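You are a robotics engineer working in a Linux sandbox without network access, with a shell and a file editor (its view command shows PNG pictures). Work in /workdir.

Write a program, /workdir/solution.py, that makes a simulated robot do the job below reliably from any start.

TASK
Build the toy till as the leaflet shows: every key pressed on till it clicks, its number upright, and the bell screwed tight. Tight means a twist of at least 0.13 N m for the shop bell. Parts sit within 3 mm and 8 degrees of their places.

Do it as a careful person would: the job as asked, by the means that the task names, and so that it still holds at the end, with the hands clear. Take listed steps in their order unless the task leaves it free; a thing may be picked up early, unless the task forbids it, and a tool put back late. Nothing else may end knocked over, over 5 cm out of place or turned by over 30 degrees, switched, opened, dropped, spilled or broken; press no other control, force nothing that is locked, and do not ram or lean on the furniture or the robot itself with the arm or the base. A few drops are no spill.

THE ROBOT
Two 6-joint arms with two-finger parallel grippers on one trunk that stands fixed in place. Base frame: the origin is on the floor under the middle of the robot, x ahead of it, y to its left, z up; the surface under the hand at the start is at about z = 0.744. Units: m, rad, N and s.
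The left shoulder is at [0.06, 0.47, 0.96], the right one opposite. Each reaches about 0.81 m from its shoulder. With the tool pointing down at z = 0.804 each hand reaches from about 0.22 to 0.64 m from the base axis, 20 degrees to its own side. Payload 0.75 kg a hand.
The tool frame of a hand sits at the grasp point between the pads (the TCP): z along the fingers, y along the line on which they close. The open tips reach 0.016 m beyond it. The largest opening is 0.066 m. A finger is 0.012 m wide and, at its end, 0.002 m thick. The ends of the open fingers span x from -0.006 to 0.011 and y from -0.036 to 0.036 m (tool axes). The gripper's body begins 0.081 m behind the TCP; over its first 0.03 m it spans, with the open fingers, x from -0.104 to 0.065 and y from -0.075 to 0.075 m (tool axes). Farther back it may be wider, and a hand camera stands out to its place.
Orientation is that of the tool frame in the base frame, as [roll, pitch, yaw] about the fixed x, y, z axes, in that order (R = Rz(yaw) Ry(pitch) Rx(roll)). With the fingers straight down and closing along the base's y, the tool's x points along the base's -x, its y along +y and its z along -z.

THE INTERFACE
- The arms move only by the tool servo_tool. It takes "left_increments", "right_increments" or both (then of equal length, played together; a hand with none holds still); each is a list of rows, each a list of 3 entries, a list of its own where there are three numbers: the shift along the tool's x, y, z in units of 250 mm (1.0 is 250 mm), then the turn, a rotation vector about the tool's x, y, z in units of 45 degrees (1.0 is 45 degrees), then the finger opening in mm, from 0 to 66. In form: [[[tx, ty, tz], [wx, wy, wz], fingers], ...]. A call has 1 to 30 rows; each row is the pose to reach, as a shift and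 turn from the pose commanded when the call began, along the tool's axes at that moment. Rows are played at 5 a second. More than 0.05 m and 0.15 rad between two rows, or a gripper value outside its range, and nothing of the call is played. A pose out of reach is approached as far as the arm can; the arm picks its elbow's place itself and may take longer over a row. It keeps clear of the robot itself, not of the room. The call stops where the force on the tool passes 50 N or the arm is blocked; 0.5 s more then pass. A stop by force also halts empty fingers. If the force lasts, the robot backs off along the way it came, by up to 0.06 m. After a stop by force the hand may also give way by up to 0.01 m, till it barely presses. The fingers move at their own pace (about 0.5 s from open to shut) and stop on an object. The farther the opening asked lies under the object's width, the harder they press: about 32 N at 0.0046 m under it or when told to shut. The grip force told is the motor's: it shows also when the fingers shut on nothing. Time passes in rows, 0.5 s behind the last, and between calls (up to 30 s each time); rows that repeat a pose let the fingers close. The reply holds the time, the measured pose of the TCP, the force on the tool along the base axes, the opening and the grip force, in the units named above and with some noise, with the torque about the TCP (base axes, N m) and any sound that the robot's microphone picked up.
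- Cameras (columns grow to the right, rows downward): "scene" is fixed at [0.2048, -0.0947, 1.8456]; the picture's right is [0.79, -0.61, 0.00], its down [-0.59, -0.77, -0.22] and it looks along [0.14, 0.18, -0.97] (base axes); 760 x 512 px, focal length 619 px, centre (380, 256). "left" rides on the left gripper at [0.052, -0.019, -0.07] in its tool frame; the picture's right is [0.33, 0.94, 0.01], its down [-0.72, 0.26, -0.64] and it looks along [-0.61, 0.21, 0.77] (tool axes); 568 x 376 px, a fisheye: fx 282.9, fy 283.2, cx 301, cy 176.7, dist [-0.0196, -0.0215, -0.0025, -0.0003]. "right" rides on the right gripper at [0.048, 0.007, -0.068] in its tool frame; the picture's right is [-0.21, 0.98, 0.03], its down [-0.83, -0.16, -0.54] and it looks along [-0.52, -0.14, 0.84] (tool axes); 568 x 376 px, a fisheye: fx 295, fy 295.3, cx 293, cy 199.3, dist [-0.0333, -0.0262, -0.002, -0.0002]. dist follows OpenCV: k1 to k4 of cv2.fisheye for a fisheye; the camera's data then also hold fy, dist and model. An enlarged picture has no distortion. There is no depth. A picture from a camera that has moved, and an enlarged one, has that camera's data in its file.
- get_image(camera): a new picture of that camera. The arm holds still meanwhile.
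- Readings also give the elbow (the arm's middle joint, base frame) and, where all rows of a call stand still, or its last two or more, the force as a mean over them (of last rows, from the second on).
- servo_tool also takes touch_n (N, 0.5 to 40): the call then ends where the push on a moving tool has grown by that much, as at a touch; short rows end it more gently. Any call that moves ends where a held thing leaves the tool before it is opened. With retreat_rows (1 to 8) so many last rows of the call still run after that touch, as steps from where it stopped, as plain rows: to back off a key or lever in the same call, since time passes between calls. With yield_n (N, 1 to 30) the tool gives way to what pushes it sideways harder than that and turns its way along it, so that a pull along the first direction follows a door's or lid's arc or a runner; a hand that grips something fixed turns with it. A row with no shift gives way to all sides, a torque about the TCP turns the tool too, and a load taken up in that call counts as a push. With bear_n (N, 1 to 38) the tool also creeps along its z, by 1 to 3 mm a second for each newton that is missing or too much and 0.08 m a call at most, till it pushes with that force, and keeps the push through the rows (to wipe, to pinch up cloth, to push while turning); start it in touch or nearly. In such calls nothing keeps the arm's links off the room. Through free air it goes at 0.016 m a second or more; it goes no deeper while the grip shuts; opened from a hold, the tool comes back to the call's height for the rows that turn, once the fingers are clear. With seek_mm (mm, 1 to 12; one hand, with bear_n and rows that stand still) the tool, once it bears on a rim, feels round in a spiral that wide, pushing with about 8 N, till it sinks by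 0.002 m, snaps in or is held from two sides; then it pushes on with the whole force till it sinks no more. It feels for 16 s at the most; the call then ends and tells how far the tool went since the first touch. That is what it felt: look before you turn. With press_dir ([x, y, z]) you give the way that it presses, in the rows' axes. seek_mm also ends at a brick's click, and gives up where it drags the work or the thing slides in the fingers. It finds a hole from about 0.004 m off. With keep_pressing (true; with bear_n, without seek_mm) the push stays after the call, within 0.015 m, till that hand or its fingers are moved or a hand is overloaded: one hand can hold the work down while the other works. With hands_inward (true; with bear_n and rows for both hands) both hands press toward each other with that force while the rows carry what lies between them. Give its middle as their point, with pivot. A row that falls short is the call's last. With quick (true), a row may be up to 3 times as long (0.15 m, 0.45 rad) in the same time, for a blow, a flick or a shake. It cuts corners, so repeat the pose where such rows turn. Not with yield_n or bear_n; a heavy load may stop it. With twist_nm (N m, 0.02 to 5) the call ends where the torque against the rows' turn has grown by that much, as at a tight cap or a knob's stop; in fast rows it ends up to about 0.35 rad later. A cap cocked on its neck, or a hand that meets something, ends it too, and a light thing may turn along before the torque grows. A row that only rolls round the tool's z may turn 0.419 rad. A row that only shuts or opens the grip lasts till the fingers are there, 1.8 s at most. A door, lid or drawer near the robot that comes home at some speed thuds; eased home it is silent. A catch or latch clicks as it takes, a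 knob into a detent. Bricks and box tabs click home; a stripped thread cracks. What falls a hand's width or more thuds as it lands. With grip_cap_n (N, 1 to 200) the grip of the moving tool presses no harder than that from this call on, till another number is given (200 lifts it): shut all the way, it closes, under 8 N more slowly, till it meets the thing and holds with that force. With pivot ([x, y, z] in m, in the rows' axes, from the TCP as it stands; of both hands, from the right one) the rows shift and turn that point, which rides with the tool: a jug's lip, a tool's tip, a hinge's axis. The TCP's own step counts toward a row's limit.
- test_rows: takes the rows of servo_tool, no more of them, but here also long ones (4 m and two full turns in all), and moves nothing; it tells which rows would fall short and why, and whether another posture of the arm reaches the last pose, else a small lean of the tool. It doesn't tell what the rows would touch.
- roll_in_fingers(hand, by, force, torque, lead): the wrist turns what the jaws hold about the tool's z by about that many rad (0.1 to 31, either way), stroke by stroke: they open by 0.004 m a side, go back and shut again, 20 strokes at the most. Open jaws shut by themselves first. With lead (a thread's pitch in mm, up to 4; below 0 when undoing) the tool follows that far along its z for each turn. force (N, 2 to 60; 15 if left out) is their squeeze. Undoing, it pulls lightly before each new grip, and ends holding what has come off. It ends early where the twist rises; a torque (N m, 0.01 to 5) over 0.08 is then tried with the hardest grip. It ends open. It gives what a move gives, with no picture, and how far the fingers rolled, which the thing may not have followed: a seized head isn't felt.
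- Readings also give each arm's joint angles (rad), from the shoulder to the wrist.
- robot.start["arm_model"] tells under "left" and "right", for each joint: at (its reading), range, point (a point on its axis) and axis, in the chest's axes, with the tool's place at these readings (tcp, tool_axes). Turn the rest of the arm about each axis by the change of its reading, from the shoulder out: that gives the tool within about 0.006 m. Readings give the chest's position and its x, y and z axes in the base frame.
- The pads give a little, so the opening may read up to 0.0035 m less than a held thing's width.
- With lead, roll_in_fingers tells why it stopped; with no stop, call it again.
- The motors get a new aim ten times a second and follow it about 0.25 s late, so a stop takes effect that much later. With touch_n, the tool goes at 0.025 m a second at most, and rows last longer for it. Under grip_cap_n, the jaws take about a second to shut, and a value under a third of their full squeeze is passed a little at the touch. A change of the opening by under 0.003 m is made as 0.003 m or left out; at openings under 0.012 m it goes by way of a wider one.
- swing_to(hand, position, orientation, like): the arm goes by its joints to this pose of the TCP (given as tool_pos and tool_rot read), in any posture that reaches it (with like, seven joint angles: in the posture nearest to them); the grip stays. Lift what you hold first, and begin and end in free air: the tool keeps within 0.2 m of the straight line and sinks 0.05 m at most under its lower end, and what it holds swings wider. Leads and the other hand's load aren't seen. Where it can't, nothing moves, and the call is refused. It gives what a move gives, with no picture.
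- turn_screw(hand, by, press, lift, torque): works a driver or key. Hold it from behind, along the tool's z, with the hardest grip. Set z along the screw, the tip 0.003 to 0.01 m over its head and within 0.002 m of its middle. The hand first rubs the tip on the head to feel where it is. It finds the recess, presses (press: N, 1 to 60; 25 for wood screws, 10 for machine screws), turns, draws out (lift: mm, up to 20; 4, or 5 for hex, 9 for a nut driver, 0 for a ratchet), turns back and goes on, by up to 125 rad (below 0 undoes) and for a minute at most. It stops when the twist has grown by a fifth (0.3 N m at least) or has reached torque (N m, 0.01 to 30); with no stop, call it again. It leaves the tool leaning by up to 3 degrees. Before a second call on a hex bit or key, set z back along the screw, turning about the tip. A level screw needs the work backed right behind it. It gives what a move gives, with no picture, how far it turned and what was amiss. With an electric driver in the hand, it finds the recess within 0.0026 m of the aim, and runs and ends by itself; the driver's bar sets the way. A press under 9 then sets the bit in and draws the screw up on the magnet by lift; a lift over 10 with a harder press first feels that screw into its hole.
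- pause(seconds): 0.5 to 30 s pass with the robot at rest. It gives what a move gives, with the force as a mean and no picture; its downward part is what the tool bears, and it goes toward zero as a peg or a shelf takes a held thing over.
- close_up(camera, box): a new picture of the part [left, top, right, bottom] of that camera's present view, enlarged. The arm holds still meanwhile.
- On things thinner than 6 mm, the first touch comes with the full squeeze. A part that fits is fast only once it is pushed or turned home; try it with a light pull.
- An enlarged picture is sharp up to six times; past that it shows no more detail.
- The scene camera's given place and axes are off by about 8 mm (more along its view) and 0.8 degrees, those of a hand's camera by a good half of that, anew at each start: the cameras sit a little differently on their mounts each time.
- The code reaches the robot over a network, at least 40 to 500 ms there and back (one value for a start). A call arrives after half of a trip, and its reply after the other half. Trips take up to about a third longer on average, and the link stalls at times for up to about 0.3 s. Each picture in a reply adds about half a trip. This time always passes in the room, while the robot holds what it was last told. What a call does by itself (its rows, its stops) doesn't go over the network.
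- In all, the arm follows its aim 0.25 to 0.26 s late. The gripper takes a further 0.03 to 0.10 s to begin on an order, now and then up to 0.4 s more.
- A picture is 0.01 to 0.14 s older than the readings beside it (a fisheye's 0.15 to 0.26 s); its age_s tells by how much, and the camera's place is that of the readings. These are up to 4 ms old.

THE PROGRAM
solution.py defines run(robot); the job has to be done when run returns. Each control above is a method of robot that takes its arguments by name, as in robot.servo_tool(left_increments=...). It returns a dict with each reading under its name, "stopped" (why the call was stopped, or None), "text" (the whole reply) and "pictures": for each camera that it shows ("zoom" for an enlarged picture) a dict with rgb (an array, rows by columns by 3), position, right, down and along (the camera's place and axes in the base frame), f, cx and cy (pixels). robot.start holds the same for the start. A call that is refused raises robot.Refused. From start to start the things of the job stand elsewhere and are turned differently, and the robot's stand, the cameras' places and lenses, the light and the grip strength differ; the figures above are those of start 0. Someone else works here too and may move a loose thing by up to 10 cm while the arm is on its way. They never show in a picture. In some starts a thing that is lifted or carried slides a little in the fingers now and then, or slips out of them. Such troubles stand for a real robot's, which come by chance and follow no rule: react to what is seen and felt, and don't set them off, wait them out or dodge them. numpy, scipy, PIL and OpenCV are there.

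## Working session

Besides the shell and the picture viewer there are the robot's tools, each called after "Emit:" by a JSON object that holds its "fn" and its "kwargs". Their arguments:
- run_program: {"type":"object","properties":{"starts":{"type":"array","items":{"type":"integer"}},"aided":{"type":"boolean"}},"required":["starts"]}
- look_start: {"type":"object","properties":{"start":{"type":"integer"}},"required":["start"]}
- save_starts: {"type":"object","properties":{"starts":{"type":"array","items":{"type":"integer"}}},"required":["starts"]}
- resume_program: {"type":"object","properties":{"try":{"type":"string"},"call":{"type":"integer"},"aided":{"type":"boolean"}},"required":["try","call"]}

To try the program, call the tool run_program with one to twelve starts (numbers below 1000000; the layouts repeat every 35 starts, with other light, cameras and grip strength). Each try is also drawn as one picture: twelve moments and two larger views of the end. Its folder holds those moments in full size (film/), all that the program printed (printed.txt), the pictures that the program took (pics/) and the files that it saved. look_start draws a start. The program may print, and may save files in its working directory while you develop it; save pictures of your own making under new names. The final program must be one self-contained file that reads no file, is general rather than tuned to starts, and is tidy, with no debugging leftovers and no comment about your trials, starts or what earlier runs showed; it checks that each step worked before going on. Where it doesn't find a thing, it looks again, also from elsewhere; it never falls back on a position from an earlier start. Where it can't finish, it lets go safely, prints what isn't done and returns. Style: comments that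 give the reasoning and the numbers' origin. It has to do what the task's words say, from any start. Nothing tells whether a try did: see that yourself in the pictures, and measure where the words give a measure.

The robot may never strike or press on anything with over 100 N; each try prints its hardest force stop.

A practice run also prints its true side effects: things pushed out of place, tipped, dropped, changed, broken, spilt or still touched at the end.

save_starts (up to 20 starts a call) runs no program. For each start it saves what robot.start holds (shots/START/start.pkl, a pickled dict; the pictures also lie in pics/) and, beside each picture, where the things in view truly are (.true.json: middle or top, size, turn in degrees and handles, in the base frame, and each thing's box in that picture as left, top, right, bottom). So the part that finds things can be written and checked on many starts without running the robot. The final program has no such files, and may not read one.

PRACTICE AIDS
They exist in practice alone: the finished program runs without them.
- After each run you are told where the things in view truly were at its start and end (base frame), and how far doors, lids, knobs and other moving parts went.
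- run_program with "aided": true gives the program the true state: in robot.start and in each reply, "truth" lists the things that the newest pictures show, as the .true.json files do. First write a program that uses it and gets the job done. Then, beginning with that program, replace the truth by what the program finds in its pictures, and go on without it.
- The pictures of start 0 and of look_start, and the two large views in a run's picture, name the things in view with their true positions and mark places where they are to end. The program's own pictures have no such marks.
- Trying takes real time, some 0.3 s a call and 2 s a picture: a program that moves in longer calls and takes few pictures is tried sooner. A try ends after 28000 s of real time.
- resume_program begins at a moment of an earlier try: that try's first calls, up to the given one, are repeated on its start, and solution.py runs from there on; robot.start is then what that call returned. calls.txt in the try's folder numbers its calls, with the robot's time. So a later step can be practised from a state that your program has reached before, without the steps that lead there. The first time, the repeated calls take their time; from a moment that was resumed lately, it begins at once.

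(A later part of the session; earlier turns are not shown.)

```bash
cd /workdir && cat src/f_find.py
```

```text
# ---------------------------------------------------------------- finding things

def on_level(pic, pixels, z):
    """Where the pixels' rays meet the level z."""
    rays = pic.rays(np.asarray(pixels, float)) @ pic.pose[:3, :3].T
    return pic.pose[:3, 3] + rays * (z - pic.pose[2, 3]) / np.minimum(rays[..., 2:], -0.05)


def blobs(mask, least):
    """Outlines of the mask's patches of at least so many pixels, largest first."""
    found = cv2.findContours(mask.astype(np.uint8), cv2.RETR_EXTERNAL, cv2.CHAIN_APPROX_SIMPLE)[0]
    return sorted((c[:, 0] for c in found if cv2.contourArea(c) >= least), key=cv2.contourArea, reverse=True)


def find_till(pic, table, solids=TILL):
    """Looks for the till anywhere in a picture: tries each large red patch, turned each of four ways.

    It is tried at several levels: a camera that is 6 degrees off, and a till a tenth larger or smaller, each shift it by 3 to 4 cm.
    """
    best, patches = Fit(None), blobs(pic.log[..., 0] - pic.log[..., 1] > 0.65, 1500)[:2]
    for level, patch in itertools.product(table + 0.035 * np.array([0, 1, -1, 2, -2]), patches):
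        middle, sides, angle = cv2.minAreaRect(on_level(pic, patch, level + 0.04)[:, :2].astype(np.float32))
        if best.share > 0.8 or not 0.1 < min(sides) < 0.3:
            continue
        for quarter in range(4):
            T = inv(pic.pose) @ pose([*middle, level], Rz((angle + 90 * quarter) * DEG))
            for reach, slack in ((0.04, 3 * MM), (0.015, MM), (0.004, 0.4 * MM)):
                fit = fit_shape(pic, solids, T, belief([0.03] * 3 + [0.07, 0.07, 0.2]), reach, pic.fingers, slack)
                T = fit.T
            best = max(best, fit, key=lambda f: f.share)
    return best


SURE = 0.75                                          # a sighting that scores this needs no second one
LIKELY = 0.6                                         # one that scores this is the part, though its marks may be out of sight
GREY, RED, BLUE, GREEN, YELLOW, TAN = range(6)
# What each colour may look like: in some light, brass and copper can't be told from wood.
TINTS = {"grey": [GREY], "chrome": [GREY], "blue": [BLUE], "green": [GREEN], "yellow": [YELLOW],
         "wood": [YELLOW, TAN], "brown": [YELLOW, TAN]}


def tints_of(pic, logs):
    """Sorts log colours into tints. The picture's grey things, which are mostly table, set the white balance."""
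    tint = (pic.log - pic.log[..., 1:2])[::8, ::8].reshape(-1, 3)
    greys = tint[(norm(tint) < 0.2) & (pic.log[::8, ::8, 1].ravel() > 4.3)]
    r, g, b = np.moveaxis(logs - (np.median(greys, 0) if len(greys) > 200 else 0), -1, 0)
    return np.select([(r - g > 0.72) & (g - b < 0.3), (b - r > 0.35) & (b - g > 0.12), (g - r > 0.25) & (g > b),
                      (g - b > 0.55) & (g - b > 1.8 * (r - g)), (r - g > 0.32) | (r - b > 0.25)], [RED, BLUE, GREEN, YELLOW, TAN], GREY)


class Overview:
    """A wide picture, shrunk to about 1.2 mm a pixel and sorted into bare table and patches of colour."""

    def __init__(self, pic, table):
        self.pic, self.table = pic, table
        distance = apply(inv(pic.pose), on_level(pic, pic.size / 2, table))[2]
        self.step = max(1, round(1.2 * MM * pic.f / distance))
        self.per_m = pic.f / distance / self.step
        log = pic.blurred(0.7 * self.step)[::self.step, ::self.step]
        self.tints = tints_of(pic, log)
        ground = on_level(pic, np.indices(log.shape[:2])[::-1].transpose(1, 2, 0) * self.step, table)
        light = log.mean(2)
        slope = np.hypot(*np.gradient(light))
        self.hidden = self.covered(pic.fingers, 3)
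        # The table is the smooth grey that hangs together over a hand's breadth at least. The leaflet's
        # paper is lighter by 0.2 or more, and the robot's own plate darker by 0.6.
        smooth = (self.tints == GREY) & (slope < 0.02) & ~self.hidden
        count, labels = cv2.connectedComponents(cv2.erode(smooth.astype(np.uint8), np.ones((3, 3))), connectivity=4)
        areas = np.bincount(labels.ravel(), minlength=count)
        shades = np.bincount(labels.ravel(), light.ravel(), count) / np.maximum(areas, 1)
        central = smooth & (np.abs(ground[..., 0] - 0.45) < 0.19) & (np.abs(ground[..., 1]) < 0.55)
        usual = np.median(light[central if central.sum() > 200 else ~self.hidden])
        wide = (areas > (0.05 * self.per_m) ** 2) & (shades < usual + 0.15) & (shades > usual - 0.5) & (np.arange(count) > 0)
        self.bare = cv2.dilate(wide[labels].astype(np.uint8), np.ones((3, 3))) > 0
        self.plain = self.bare | smooth & (light < usual)          # that, and the table in deep shade
        # White parts are grey too, but their tops are lighter than what lies round them.
        self.light = light - cv2.medianBlur(np.uint8(np.clip(100 * (light - 3.1), 0, 255)), 61) / 100 > 3.1 + 0.12
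        self.stuff = ((self.tints == TAN) | (self.tints == GREY) & (light > usual + 0.1)) & ~self.bare & ~self.hidden

    def shows(self, mask, points):
        """Which of the room's points fall on the mask."""
        px = self.pic.pixels(apply(inv(self.pic.pose), points))
        index = np.clip(np.rint(px / self.step), 0, np.array(mask.shape[::-1]) - 1).astype(int)
        return mask[index[:, 1], index[:, 0]] & self.pic.inside(px)

    def covered(self, bodies, margin):
        """The pixels that bodies in the camera's frame cover."""
        mask = np.zeros(self.tints.shape, np.uint8)
        for solids, T in bodies:
            for solid in solids:
                px = np.clip(self.pic.pixels(apply(T, solid.points)) / self.step, -3e4, 3e4)
                cv2.fillConvexPoly(mask, cv2.convexHull(px.round().astype(np.int32)), 1)
        return cv2.dilate(mask, np.ones((2 * margin + 1,) * 2)) > 0

    def patches(self, colour, known):
        """The patches of a colour that lie on the table and that no known body explains: (pixel, length in m)."""
        explained = self.covered(known, 2)
        mask = np.isin(self.tints, TINTS[colour]) & ~self.bare & ~self.hidden & ~explained
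        if colour == "grey":
            mask = cv2.morphologyEx(np.uint8(mask & self.light), cv2.MORPH_CLOSE, np.ones((5, 5)))
        width = 2
        if colour == "chrome":                       # a mirror has any tint and lightness: all that is sure is its size
            mask, width = ~self.bare & ~self.hidden & ~explained & (self.tints != TAN), round(0.024 * self.per_m)
            mask = cv2.morphologyEx(np.uint8(mask), cv2.MORPH_CLOSE, np.ones((7, 7)))
        mask = cv2.morphologyEx(np.uint8(mask), cv2.MORPH_OPEN, cv2.getStructuringElement(cv2.MORPH_ELLIPSE, (width, width)))
        for blob in blobs(mask, (5 * MM * self.per_m) ** 2):
            middle, sides, _ = cv2.minAreaRect(blob)
            around = middle + circle(max(sides) / 2 + 0.025 * self.per_m, 0)[None, :, :2]
            pixel = np.array(middle) * self.step
            point = on_level(self.pic, pixel, self.table + 0.015)
            if sample(np.float32(self.plain | explained), around).mean() > 0.2 and in_reach(point):
                yield pixel, max(sides) * self.step * apply(inv(self.pic.pose), point)[2] / self.pic.f

    def unexplained(self, known):
        """Pixels, 2 cm apart, on anything at all that has table beside it and that no known body explains."""
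        pitch = round(0.02 * self.per_m)
        other = cv2.blur(np.float32(~self.plain & ~self.hidden & ~self.covered(known, 3)), (pitch, pitch)) > 0.3
        beside = cv2.blur(np.float32(self.plain), (3 * pitch, 3 * pitch)) > 0.15
        pixels = np.argwhere((other & beside)[::pitch, ::pitch])[:, ::-1] * pitch * self.step
        return [pixel for pixel in pixels if in_reach(on_level(self.pic, pixel, self.table + 0.015))]


def in_reach(point):
    """Within 0.81 m of a shoulder, and ahead of the robot's own plate."""
    return point[0] > 0.15 and np.hypot(point[0] - 0.06, abs(point[1]) - 0.47) < 0.81


def settle(pic, solids, T, others, reach, leaning=False):
    """Fits a shape that is at rest near pose T. Gives its pose and the share of its outline found.

    The cameras' tilt is good to 0.01 rad, and their height is better known than a small outline tells it;
    only a shape that may be leaning on something is given more freedom.
    """
    radius = max(norm(solid.points[:, :2]).max() for solid in solids)
    height, tilt = (3 * MM, 0.12) if leaning else (0.015 * radius, 0.01)
    for slack in (0.8 * MM if reach > 2 * MM else 0.3 * MM, 0.3 * MM):
        spread = max(reach, 3 * MM)
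        prior = belief([spread, spread, height, tilt, tilt, min(spread / radius, 0.2)], T)
        fit = fit_shape(pic, solids, inv(pic.pose) @ T, prior, reach, others, slack)
        T, reach = pic.pose @ fit.T, 1.5 * MM
    return T, fit.share


def settle_lying(pic, part, T, others, reach, leaning=False):
    """settle, for a part that, unless it is leaning, can only have slid and turned on what it lies on."""
    F, share = settle(pic, part.solids, T, others, reach, leaning)
    R = Rz(yaw_of(F @ inv(T))) @ T[:3, :3]
    middle = on_level(pic, pic.pixels(apply(inv(pic.pose) @ F, part.middle)), apply(T, part.middle)[2])
    return F if leaning else pose(middle - R @ part.middle, R), share


def locate(pic, part, pixel, reach, level, rests, others, leaning):
    """The best fit of a part that lies on a level, in any of these ways, about this pixel.

    The guesses are 15 degrees apart. A fit draws a part's ends in from 5 mm off, so a long part gets a second set between them.
    """
    back = inv(pic.pose)

    def guesses(first_yaw):
        for rest, period in rests:
            for yaw in np.arange(first_yaw, period - 1e-3, 15 * DEG):
                T = pose([0, 0, level], Rz(yaw)) @ rest
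                middle = apply(T, part.middle)
                T = shifted(T, on_level(pic, pixel, middle[2]) - middle)
                per_m = pic.f / (back @ T)[2, 3]
                points, normals, owners = outline(pic, (part.solids, back @ T), others, max(3, part.radius * per_m / 10))
                if len(points) >= 12:
                    looks = np.array([LOOKS[part.solids[k].look] for k in owners])
                    shift, _, score = best_shift(pic, pic.pixels(apply(back @ T, points)), normals, looks,
                                                 max(reach, min(0.6 * part.radius, 0.03)) * per_m)
                    yield score, shifted(T, on_level(pic, pixel + shift, middle[2]) - on_level(pic, pixel, middle[2]))

    fits = [settle_lying(pic, part, T, others, 0.15 * part.radius, leaning)
            for first_yaw in [0] + [7.5 * DEG] * int(part.radius > 0.04) for _, T in sorted(guesses(first_yaw), key=lambda g: -g[0])[:3]]
    return max(fits, key=lambda f: f[1], default=(None, 0))


def seen_on(pic, T, points, normal, others):
    """Log colours of points on a face of the body at T, and which of them the camera sees."""
    seen = apply(inv(pic.pose) @ T, points)
    facing = unit(pic.pose[:3, 3] - apply(T, points)) @ (T[:3, :3] @ normal) > 0.17
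    clear = first_hits(seen / seen[:, 2:], others)[0] > seen[:, 2] - MM
    return sample(pic.log, pic.pixels(seen)[None])[0], facing & clear & pic.inside(pic.pixels(seen), 2)


def sign_match(pic, part, T, others):
    """How well the key's top at pose T shows its sign (1 is perfect, below 0 another sign); None where it can't be seen."""
    grid = (np.indices((42, 42))[::-1].reshape(2, -1).T - 20.5) / 2
    logs, visible = seen_on(pic, T, np.c_[grid, np.full(len(grid), 7.5)] * MM * part.scale, Z, others)
    if visible[np.abs(grid).max(1) < 8].mean() < 0.9:
        return None
    # Signs are light on blue and green, else dark. What is wider than the socket (21 px are 10.5 mm) is a shadow, and is divided out.
    sense = 1 if part.colour in ("blue", "green") else -1
    ink = sense * np.exp(sense * cv2.morphologyEx(sense * logs[:, 0].reshape(42, 42), cv2.MORPH_TOPHAT, np.ones((21, 21))))
    if ink[6:-6, 6:-6].std() < 0.08 * abs(ink.mean()):
        return 0.0

    def match(name, quarters=0):
        return cv2.matchTemplate(cv2.GaussianBlur(np.rot90(ink, quarters), (0, 0), 0.7), SIGNS[name], cv2.TM_CCOEFF_NORMED).max()

    rivals = [match(name, k) for row in KEY_ROWS if part.name in row for name in row for k in range(4)]
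    if match("socket") > max(rivals, default=1):
        return 0.0
    return match(part.name) if match(part.name) >= max(rivals, default=0) else -max(rivals, default=0)


def screen_match(pic, part, T, others):
    """How well the display at pose T shows a screen in front, none behind, and a hole below, none on top."""
    def face(points, normal):
        logs, visible = seen_on(pic, T, np.array(points) * MM * part.scale, normal, others)
        return logs[visible] if visible.mean() > 0.4 else None

    tests = []
    for side in (-1, 1):
        logs = face([(x, 12 * side, z) for z in (-6, 1, 8) for x in range(-28, 29, 4)], side * Y)
        if logs is not None:
            tests.append((np.median(logs[:, 2] - logs[:, 0]) < 0.25) == (side < 0))
        middle, beside = (face([(x, y, 20 * side) for x in (-d, d) for y in (-3, 3)], side * Z) for d in (3, 18))
        if middle is not None and beside is not None:
            tests.append((middle.mean() < beside.mean() - 0.2) == (side < 0))
    return 0.0 if not all(tests) else 1.0 if len(tests) == 2 else None


def knob_match(pic, part, T, others):
    """Whether the drawer at pose T shows its blue knob in front, and none behind; None where neither end can be seen."""
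    ends = apply(inv(pic.pose) @ T, np.array([(0, -70, 25), (0, 70, 25)]) * MM * part.scale)
    visible = first_hits(ends / ends[:, 2:], [(part.solids[:1], inv(pic.pose) @ T)] + others)[0] > ends[:, 2]
    visible &= pic.inside(pic.pixels(ends), 2)
    blue = tints_of(pic, sample(pic.blurred(3), pic.pixels(ends)[None])[0]) == BLUE
    return float(np.all((blue == [True, False])[visible])) if visible.any() else None


def inside_of(pic, part, T, others):
    """The visible pixels of a grid over the inner part of a body's picture, and their share of that grid."""
    body = inv(pic.pose) @ T
    solids = part.solids[:2 if part.name == "bell" else 1]
    px = pic.pixels(apply(body, np.vstack([solid.points for solid in solids])))
    grid = px.min(0) + np.ptp(px, axis=0) * np.indices((24, 24)).reshape(2, -1).T / 23
    grid = grid[first_hits(pic.rays(grid), [(solids, body)])[1] >= 0]
    grid = grid.mean(0) + 0.85 * (grid - grid.mean(0))
    which = first_hits(pic.rays(grid), [(solids, body)] + others)[1]
    visible = (which < len(solids)) & pic.inside(grid, 2)
    return grid[None, visible], visible.mean()


def speckled(pic, pixels):
    """Whether there is no smooth place among the pixels. On the floor's speckles, any outline finds edges."""
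    grain = cv2.blur(np.abs(pic.blurred(1.5) - pic.blurred(3))[..., 1], (11, 11))
    return np.percentile(sample(grain, pixels), 15) > 0.006


def judge(pic, part, T, share, others, expected=False):
    """Is the thing whose outline fits at T this part? Gives a score (0: no; up to 0.65: which way round isn't seen) and its pose."""
    pixels, in_view = inside_of(pic, part, T, others) if share > 0.6 else (None, 0)
    if in_view < 0.45:
        return 0.0, T
    logs = sample(pic.log, pixels)[0]
    coloured = np.isin(tints_of(pic, logs), TINTS[part.colour]).mean()
    mottle = np.ptp(np.percentile(logs[:, 1], [4, 96]))
    note("judge", part.name, T, share, in_view, coloured, mottle)
    # Chrome mirrors the lamps and the dark robot; the post and the roll are plain. Glare and shade can
    # spoil both signs, so where the part is expected, a good outline is enough.
    alike = coloured > 0.4 and {"bell": mottle > 0.6, "post": mottle < 0.85, "roll": mottle < 0.85}.get(part.name, True)
    if not (alike or expected and share > 0.8):
        return 0.0, T
    # Without marks, it takes nearly all of the outline to be sure. Before a known thing of the same colour, little of it counts.
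    counted, whole = (len(outline(pic, (part.solids, inv(pic.pose) @ T), bodies, 4)[0]) for bodies in (others, []))
    by_outline = min(in_view, 1.15 * counted / max(whole, 1)) * share ** 3 * (expected or share > 0.75)
    by_outline *= not (part.colour in ("grey", "brown") and speckled(pic, pixels))
    if len(part.lookalikes) == 1:
        return by_outline, T
    # Of the turns with the same outline, take one whose marks are seen, else one that has them out of sight;
    # of equals, the first, which is T itself.
    marks = {"drawer": knob_match, "display": screen_match}.get(part.name, sign_match)
    matches = [marks(pic, part, T @ S, others) for S in part.lookalikes]
    best = int(np.argmax([(0.7 if match is None else match) - 1e-3 * k for k, match in enumerate(matches)]))
    if matches[best] is None:
        return 0.65 * by_outline * (min(match or 0 for match in matches) > -0.75), T @ part.lookalikes[best]
    return share * min(1, in_view + 0.25) * matches[best] * (matches[best] > 0.7), T @ part.lookalikes[best]


def identify(pic, point, length, level, candidates, others, fallen, leaning):
    """Which of the candidate parts lies about this point? Gives judge's verdict and the part."""
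    pixel, fits, verdicts = pic.pixels(apply(inv(pic.pose), point)), {}, []
    for part in candidates:
        if part.radius not in fits:                  # keys of one colour share a fit
            fits[part.radius] = locate(pic, part, pixel, abs(length / 2 - part.radius), level,
                                       part.rests if fallen else part.rests[:1], others, leaning)
        score, T = judge(pic, part, *fits[part.radius], others)
        verdicts.append((score * (fallen or score > 0 and T[2, 2] > 0.9), T, part))
    return max(verdicts, key=lambda v: v[0])


def coins_in_rack(pic, parts, T, others):
    """The coins seen in the slots of the rack at pose T, as (coin, score, pose). The slots are 47.5 mm apart.

    Against the rack's own wood, in whatever light, silver is bluer, and copper is redder than brass is. An empty slot is only darker.
    """
    def place(name, x):
        return T @ pose(np.array([x, 0, SLOTS[name][1] / 2 + 4]) * MM * rack.scale)

    rack, steps = parts["rack"], {}
    wood, visible = seen_on(pic, T, np.array([(x, y, 13) for x in (-70, -24, 24, 70) for y in (-15, 15)]) * MM * rack.scale, Z, others)
    others = others + [(rack.solids, inv(pic.pose) @ T)]
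    for x in (-47.5, 0, 47.5):
        pixels, in_view = inside_of(pic, parts["brown"], place("brown", x), others)
        if in_view > 0.6 and visible.sum() > 3:
            steps[x] = np.median(sample(pic.log, pixels)[0], 0) - np.median(wood[visible], 0)
    names, redness = {}, {}
    for x, (r, g, b) in steps.items():
        red = r - g - 0.15 * (g - b)
        if b - r > 0.18:
            names[x] = "silver"
        elif r - b > 0.12 and (red > 0.16 or r + 2 * (r - b) > -0.2):
            redness[x] = red
    names.update({x: "brown" if red > (np.mean([*redness.values()]) if len(redness) == 2 else 0.14) else "gold" for x, red in redness.items()})
    for x, name in names.items():
        fit = fit_shape(pic, parts[name].solids, inv(pic.pose) @ place(name, x),
                        belief([2 * MM, 0.7 * MM, 0.5 * MM, 0.05, 0.001, 0.02]), 2 * MM, others, 0.3 * MM)
        note("coin", name, steps[x], fit.share)
        if fit.share > 0.6:
            yield parts[name], fit.share, pic.pose @ fit.T
```

Emit:
{"fn": "resume_program", "kwargs": {"try": "069_start535", "call": 390}}

```text
start 535: the program ran to its end; ended at 969 s after 259 calls; force stops 0; side effects: none; picture: runs/071_start535/film.png
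truly, at the start (base frame, m): till body middle [0.503, -0.028, 0.782], turned -98.0 degrees; cash insert middle [0.561, 0.382, 0.759], turned 179.0 degrees; display post middle [0.562, -0.427, 0.775], turned 77.0 degrees; price display middle [0.547, -0.326, 0.762], turned -90.0 degrees; paper roll middle [0.363, -0.199, 0.758], turned 59.0 degrees; gold play coin middle [0.447, -0.408, 0.763], turned 109.0 degrees; silver play coin middle [0.416, -0.317, 0.761], turned 109.0 degrees; brown play coin middle [0.432, -0.363, 0.759], turned 109.0 degrees; number five key middle [0.371, 0.174, 0.749], turned -80.0 degrees; number seven key middle [0.294, 0.268, 0.749], turned 107.0 degrees; number two key middle [0.3, 0.039, 0.749], turned -156.0 degrees; number nine key middle [0.351, -0.01, 0.749], turned -160.0 degrees; number one key middle [0.308, 0.425, 0.749], turned 26.0 degrees; number zero key middle [0.323, 0.138, 0.749], turned 89.0 degrees; number eight key middle [0.658, 0.085, 0.749], turned -166.0 degrees; number three key middle [0.339, -0.083, 0.749], turned -151.0 degrees
truly, at the end (base frame, m): till body middle [0.395, -0.008, 0.782], turned -167.0 degrees; cash insert middle [0.388, 0.027, 0.765], turned -167.0 degrees; display post middle [0.562, -0.427, 0.775], turned 77.0 degrees; price display middle [0.547, -0.326, 0.762], turned -90.0 degrees; paper roll middle [0.363, -0.199, 0.758], turned 59.0 degrees; gold play coin middle [0.447, -0.408, 0.763], turned 109.0 degrees; silver play coin middle [0.416, -0.317, 0.761], turned 109.0 degrees; brown play coin middle [0.432, -0.363, 0.759], turned 109.0 degrees; number five key middle [0.424, 0.495, 0.749], turned -31.0 degrees; number seven key middle [0.294, 0.268, 0.749], turned 107.0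 degrees; number two key middle [0.266, 0.233, 0.749], turned 179.0 degrees; number nine key middle [0.289, -0.177, 0.749], turned -121.0 degrees; number one key middle [0.308, 0.425, 0.749], turned 26.0 degrees; number zero key middle [0.363, 0.34, 0.749], turned 179.0 degrees; number eight key middle [0.658, 0.085, 0.749], turned -166.0 degrees; number three key middle [0.51, 0.243, 0.749], turned -151.0 degrees
real 271 s, cpu 30 s, 175 MB
```

```bash
cd /workdir && cat src/h_plan.py
```

```text
# ---------------------------------------------------------------- planning grasps and places

LEEWAY = 5 * MM                                      # between each open finger and the part
REGRASP = 2.5                                        # the cost of setting a part down and taking it anew
DRAWN = 64 * MM                                      # the drawer stands out this far when the hand lets go of it
RUN_UP = 78 * MM                                     # and so much farther, a little askew, when the hand begins to feed it in
THREAD = 5 * MM                                      # the bell stands this high before it is screwed
STRAY, STRAY_TURN = 0.022, 9 * DEG                   # the work may push the till this far off its site; from farther it is brought back
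STOPOVERS = [(0.27, 0)] + [(x, side * y) for side in (1, -1) for x, y in ((0.27, 0.13), (0.38, 0.16), (0.36, 0.32), (0.42, 0.5))]


def askew(tools):
    """Each tool pose turned and leant about its fingertips; the closing fingers then bring the part into line."""
    tips = tools[:, :3, 3] + tools[:, :3, :3] @ FINGERTIP
    for yaw, lean in itertools.product((0, -20 * DEG, 20 * DEG), np.array([0, -3, 3, -12, 12, -22, 22]) * DEG):
        leant = tools.copy()
        leant[:, :3, :3] = Rz(yaw) @ Rotation.from_rotvec(np.cross(Z, tools[:, :3, 1]) * lean).as_matrix() @ tools[:, :3, :3]
        leant[:, :3, 3] = tips - leant[:, :3, :3] @ FINGERTIP + Z * abs(lean) * 0.015
        yield leant, 15 * yaw ** 2 + 25 * lean ** 2


class Planner(Cell):
    """Chooses hands, grasps and places by their costs. Hands always come and go straight up and down."""

    def __init__(self, robot):
        super().__init__(robot)
        self.site, self.route = None, []             # where the till is built, and its poses on the way there

    def obstacles(self, part, price=np.inf):
        """Maps of heights, each with what it costs to dip into it: known things, the clutter, the towers, and their nearness."""
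        known = self.heights([part] + self.pieces * (part is self.till))         # no piece is left in the till's way
        clutter = self.clutter.copy()
        if part.pose is not None:                    # right beside a part, the views can't tell how high things are
            stamp(clutter, part.pose[:3, 3] + circle(part.radius + 0.02, 0), self.table)
        return [(cv2.dilate(known, disc(2 * MM)), price), (cv2.dilate(known, disc(6 * MM)), 0.4), (clutter, 4.0),
                (self.towers, 4.0), (cv2.dilate(self.towers, disc(0.016)), 1.0)]

    @staticmethod
    def crowding(arm, tools, openings, obstacles):
        """The cost of what the hand would touch, or nearly, at each of these poses."""
        cost = np.zeros(len(tools))
        for opening in np.unique(openings):
            some, hull = openings == opening, arm.hull(min(opening, OPEN))
            clouds = np.float32(hull @ tools[some, :3, :3].transpose(0, 2, 1) + tools[some, None, :3, 3])
            low, cells = clouds[..., 2] - np.interp(hull[:, 2], [-0.03, 0.01], [4 * MM, -MM]), cells_of(clouds)
            cost[some] = sum(np.where(np.any(low < heights[cells], 1), price, 0) for heights, price in obstacles)
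        return cost

    def holds(self, arm, part, poses, obstacles, seating=False, grasps=None, loosely=False):
        """The cost of each grasp, and the tool's pose for it, with the part at each of these poses (all the same way up)."""
        spare = -MM if grasps else MM if loosely else 6 * MM            # a plan leaves room for the part to sit a little otherwise
        grasps, widths = grasps or (part.grasps, part.widths)
        local = (part.twins[:, None] @ grasps).reshape(-1, 4, 4)
        up = poses[0, 2, :3] @ local[:, :3, :3]
        tilt = np.arccos(np.clip(-up[:, 2], -1, 1))
        # The bell is turned by the wrist, so there the tool must be upright. Elsewhere a tilt only makes aiming harder.
        usable = np.flatnonzero((tilt < (3 if seating and part.name == "bell" else 55) * DEG) & (np.abs(up[:, 1]) < 0.3))
        if seating and part.name == "drawer":        # the camera must face the till without leaning on it, and see it between wide fingers
            usable = usable[(local[usable, 1, 0] < -0.5) & (local[usable, 1, 2] > -0.3) & (widths[usable % len(grasps)] == widths.max())]
        if part.name in SLOTS and (seating or part.pose is None or abs(part.pose[2, 1]) < 0.5):      # only a flat coin goes by its rim
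            usable = usable[widths[usable % len(grasps)] == widths.min()]
        which = usable % len(grasps)
        bias = (tilt[usable] / ((24 if seating else 45) * DEG)) ** 2 + 20 * up[usable, 1] ** 2
        if seating:                                  # the camera sees more of the till when it looks inward
            on_till = part.place @ local[usable]
            bias += 0.4 + 3 * np.sum(on_till[:, :2, 0] * on_till[:, :2, 3], 1)
        plain = (poses[:, None] @ local[usable]).reshape(-1, 4, 4)
        slot = (np.arange(len(poses))[:, None] * len(grasps) + which).ravel()
        openings = np.tile(widths[which], len(poses)) + LEEWAY * (1 if seating else 4 if loosely else 2)
        best, best_tools = np.full(len(poses) * len(grasps), np.inf), np.zeros((len(poses) * len(grasps), 4, 4))
        for tools, extra in askew(plain) if loosely and len(plain) else [(plain, 0)]:
            cost = arm.strain(tools, spare) * (1 + seating) + np.tile(bias, len(poses)) + extra
            ok = np.flatnonzero(np.isfinite(cost))
            cost[ok] += self.crowding(arm, tools[ok], openings[ok], obstacles)
            cost += sum(2.0 * (tools[:, :3, 0] @ T[:3, 0] > 0.85) * (norm((tools - T)[:, :2, 3]) < 0.05) for T in part.tried)
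            if arm.part is part:                     # a hand that is nearly there had better not turn to a twin pose
                cost += (norm((tools - arm.tool)[:, :3, 3]) < 0.06) * (1 - tools[:, :3, 0] @ arm.tool[:3, 0])
            better = np.flatnonzero(cost < best[slot])
            better = better[np.argsort(-cost[better])]
            best[slot[better]], best_tools[slot[better]] = cost[better], tools[better]
        return best.reshape(len(poses), -1), best_tools.reshape(len(poses), -1, 4, 4)

    def stations(self, part):
        """A part's first and last pose, in the till's frame, as the hand seats it. The drawer and the bell have a way to go from there."""
        ways = {"drawer": [-Y * (DRAWN + RUN_UP), -Y * DRAWN], "bell": [Z * THREAD]}.get(part.name, [0])
        return np.array([shifted(part.place, way * self.scale) for way in ways])

    def seat_of(self, part):
        return self.till.pose @ self.stations(part)[-1]

    def footprint(self, site, margin=0.0, part=None):
        """The corners of the table that a part must leave to the till; till the drawer is in, with room for that and a finger in front."""
        drawer = self.parts["drawer"]
        front = -100 if drawer.on or part is drawer else -225
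        return apply(site, ring(220 * self.scale + 2 * margin / MM, (82 - front) * self.scale + 2 * margin / MM, 0, 0,
                                0, (82 + front) / 2 * self.scale) * MM)

    def swept(self):
        """Points round the ground that the till passes over on the way to its site, with 1 cm to spare."""
        return np.vstack([apply(T, self.till.points * 1.1) for T in self.route])

    def room_for(self, part):
        """The map of how far it is to the nearest thing, to the table's edge, and to the ground that the till needs."""
        free = stamp(np.uint8(self.floor & (self.heights([part]) < self.table + MM)), self.swept(), 0)
        return cv2.distanceTransform(stamp(free, self.footprint(self.route[-1], 0, part), 0), cv2.DIST_L2, 5) * CELL

    def lying(self, part, R, anywhere=False):
        """Poses on free table, in many yaws, of the part turned by R: where it is, and on the roomiest spot near each handy point.

        These leave 14 mm for a finger all round. With anywhere, spots all over the table are added, and the arm's own 4 mm of error will do.
        """
        room, edges, poses = self.room_for(part), edge_points(part.solids[:4]), []
        places = CORNER + np.argwhere(room[::3, ::3] > 0.55 * part.radius) * 3 * CELL
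        places = places if part.pose is None else np.vstack([part.pose[:2, 3], places])
        remoteness = [0.3 * norm(places - near) for near in STOPOVERS]
        remoteness += [norm(places - near) for near in np.mgrid[0.26:0.7:0.08, -0.56:0.6:0.08].reshape(2, -1).T if anywhere]
        for turned in (Rz(yaw * DEG) @ R for yaw in range(0, 360, 15 if anywhere else 30)):
            spare = room[cells_of(places[:, None] + edges @ turned[:2].T)].min(1)
            merit = np.where(spare > (4 if anywhere else 14) * MM, np.minimum(spare, 0.045), -1)
            best = np.unique([*np.argmax(merit - remoteness, 1)] + [0] * (part.pose is not None))
            poses += [pose([*places[k], self.table - (part.points @ R[2]).min()], turned) for k in best if merit[k] > 0]
        return np.array(poses)

    def stopovers(self, part, obstacles, anywhere):
        """Poses on free table, upright and, for a part that isn't, on its sides too; and each arm's holds on them."""
        ways = [] if part.name in SLOTS else [np.eye(3)]
        if abs(part.pose[2, 1]) > 0.5 if part.name in SLOTS else part.pose[2, 2] < 0.9:
            ways += [(rest @ S)[:3, :3] for rest, _ in part.rests[1:] for S in part.lookalikes]
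        ways = [ways[k] for k in np.unique(np.round([R[2] for R in ways], 3) + 0.0, axis=0, return_index=True)[1]]
        groups = [poses[k:k + 120] for poses in (self.lying(part, R, anywhere) for R in ways) for k in range(0, len(poses), 120)]
        costs = [np.vstack([np.zeros((0, len(part.grasps)))] + [self.holds(arm, part, poses, obstacles)[0] for poses in groups])
                 for arm in self.arms.values()]
        return [T for poses in groups for T in poses], np.array(costs)

    def picks(self, part, obstacles):
        """For each arm and grasp, the cost of taking the part from where it lies and the tool's pose; and whether these are askew."""
        for loosely in (False, True):
            costs, tools = zip(*[self.holds(arm, part, part.pose[None], obstacles, loosely=loosely) for arm in self.arms.values()])
            if np.isfinite(costs).any():
                break
        return np.vstack(costs), np.vstack(tools), loosely

    def movable(self, part):
        """Whether a part can be got out of the way. A coin is better left in its rack."""
        return part.pose is not None and part.name not in SLOTS and np.isfinite(self.picks(part, self.obstacles(part))[0]).any()

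    def shielded(self, part, sites):
        """For each site, whether the till there (9 cm high with its parts, and with 1 cm to spare) bars every good grasp of a part."""
        costs, tools, _ = self.picks(part, [(self.towers, 4.0)])
        barred, half = np.ones(len(sites), bool), self.till.points[:, :2].max(0) + 0.01
        for k, grasp in np.argwhere(costs < costs.min() + 2):
            hull = apply(tools[k, grasp], self.arms[HANDS[k]].hull(part.widths[grasp] + 2 * LEEWAY))
            low = (hull[hull[:, 2] < self.table + 0.09, :2] - sites[barred, None, :2, 3]) @ sites[barred, :2, :2]
            barred[barred] = np.all(np.abs(low) < half, 2).any(1)
        return barred

    def plan(self, part, park=False):
        """The first leg of the part's cheapest way to its seat: arm, grip's width, tool's pose, and the stopover if any."""
        arms, obstacles = list(self.arms.values()), self.obstacles(part)
        seats = (self.site if park else self.till.pose) @ self.stations(part)
        onward = np.array([self.holds(arm, part, seats, [] if park else obstacles, True)[0].max(0) for arm in arms])
        (pick, tools, loosely), stopover = self.picks(part, obstacles), None
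        rest = direct = onward + 4 * REGRASP * loosely               # taken askew, it may stay so; on a stopover it rights itself
        if park:
            rest = direct = np.full_like(onward, np.inf)
            onward = onward.clip(0, 20)
        for anywhere, gain in ((False, REGRASP), (True, 6 * REGRASP)):           # the long search only where much is to be gained
            if np.min(pick + rest) > pick.min() + onward.min() + gain:
                poses, costs = self.stopovers(part, obstacles, anywhere)
                ahead = onward
                for _ in range((1 if park else 4) * bool(poses)):    # each round allows one more stopover on the way
                    via = costs + np.min(costs + ahead[:, None], (0, 2))[:, None] + REGRASP
                    ahead, rest = np.minimum(ahead, via.min(1)), np.minimum(direct, via.min(1))
                    k, grasp = np.unravel_index(np.argmin(pick + rest), pick.shape)
                    stopover = poses[via[k, :, grasp].argmin()] if rest[k, grasp] < direct[k, grasp] else None
        total = pick + rest
        k, grasp = np.unravel_index(total.argmin(), pick.shape)
        note("plan", part.name, arms[k].hand, pick[k, grasp], total.min(), tools[k, grasp], stopover)
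        if np.isinf(total.min()):
            raise Trouble(f"no hand can take the {part} from where it lies")
        return arms[k], part.widths[grasp], tools[k, grasp], stopover

    def stranded(self, part):
        """Whether a part can be taken up, yet not be brought to its seat."""
        try:
            self.plan(part)
        except Trouble:
            return self.movable(part)
        return False

    def one_handed(self, part, sites, farther=0.0):
        """For each site, the cost of one hand's taking a part all the way to its seat, were that so much farther from the shoulder."""
        costs = []
        for arm, pick in zip(self.arms.values(), self.picks(part, [])[0].min(1)):
            seats = sites @ self.stations(part)[0]
            seats[:, :2, 3] += farther * unit(seats[:, :2, 3] - arm.chain.shoulder[:2])
            costs.append(pick + self.holds(arm, part, seats, [], part.name == "drawer")[0].min(1))
        return np.min(costs, 0)

    def sites(self):
        """Places for building the till, best first: on free table, and with every seat in reach of an upright hand."""
        poses = np.array([pose([x, y, self.table], Rz(yaw)) for x in np.arange(0.30, 0.53, 0.02)
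                          for y in np.arange(-0.2, 0.21, 0.02) for yaw in np.arange(24) * 15 * DEG])
        shoulders = np.array([arm.chain.shoulder[:2] for arm in self.arms.values()])[:, None]
        low, high = (f(self.footprint(np.eye(4), 0.012), 0) for f in (np.min, np.max))
        ground = np.array(list(itertools.product(*np.linspace(low[:2], high[:2], 20).T, [0], [1])))
        cells = cells_of(ground @ poses.transpose(0, 2, 1))
        # The till itself must stand on the table; the drawer in front of it had better be over the table too.
        blocked = np.maximum(self.heights([self.till, *self.pieces]), self.clutter) > self.table + MM
        cost = np.sum(2.0 * blocked[cells] + ~self.floor[cells] * np.where(ground[:, 1] > -0.09, 1, 0.05), 1)
        for part in self.pieces:
            hand_at = part.place[:, 3] - [0, 0.17 * (part.name == "drawer"), 0, 0]
            # An upright tool reaches 0.59 m from the shoulder, a tilted one 0.7 m.
            costs = (np.maximum(norm((poses @ hand_at)[:, :2] - shoulders) - 0.54, 0) / 0.07) ** 2
            costs += (np.maximum(0.27 - (poses @ hand_at)[:, 0], 0) / 0.03) ** 2              # near the robot's own plate
            if part.name in ("bell", "drawer"):
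                costs *= 30 if part.name == "bell" else 3
            if part.pose is not None:
                away = norm(part.pose[:2, 3] - shoulders)
                costs += (away > max(0.66, away.min())) * (30 if part.name in SLOTS else 2 * REGRASP)
                at = np.einsum("nji,nj->ni", poses[:, :2, :2], part.pose[:2, 3] - poses[:, :2, 3])
                in_the_way = norm(at - at.clip(low[:2], high[:2])) < part.radius
                cost += in_the_way * (100 if not self.movable(part) else 0.8 if part.name in STEMS else 1.6)
            cost += costs.min(0)
        cost += 0.3 * np.abs(wrap(np.arctan2(poses[:, 1, 0], poses[:, 0, 0]) - yaw_of(self.till.pose)))
        best = np.argsort(cost)[:600]
        poses, cost = poses[best], cost[best]
        for name in ("drawer", *SLOTS):              # there is nowhere to stand these for the other hand
            cost += self.one_handed(self.parts[name], poses).clip(0, 30)
        for name, yaw in itertools.product(SLOTS, (-STRAY_TURN, STRAY_TURN)):
            cost += 5 * np.isinf(self.one_handed(self.parts[name], poses @ pose(R=Rz(yaw)), STRAY))
        for part in self.loose:
            if not self.movable(part):
                cost += 10 * self.shielded(part, poses)
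        note("site", poses[cost.argmin()], cost.min())
        best = np.argsort(cost)[:150]
        return poses[best], cost[best]
```

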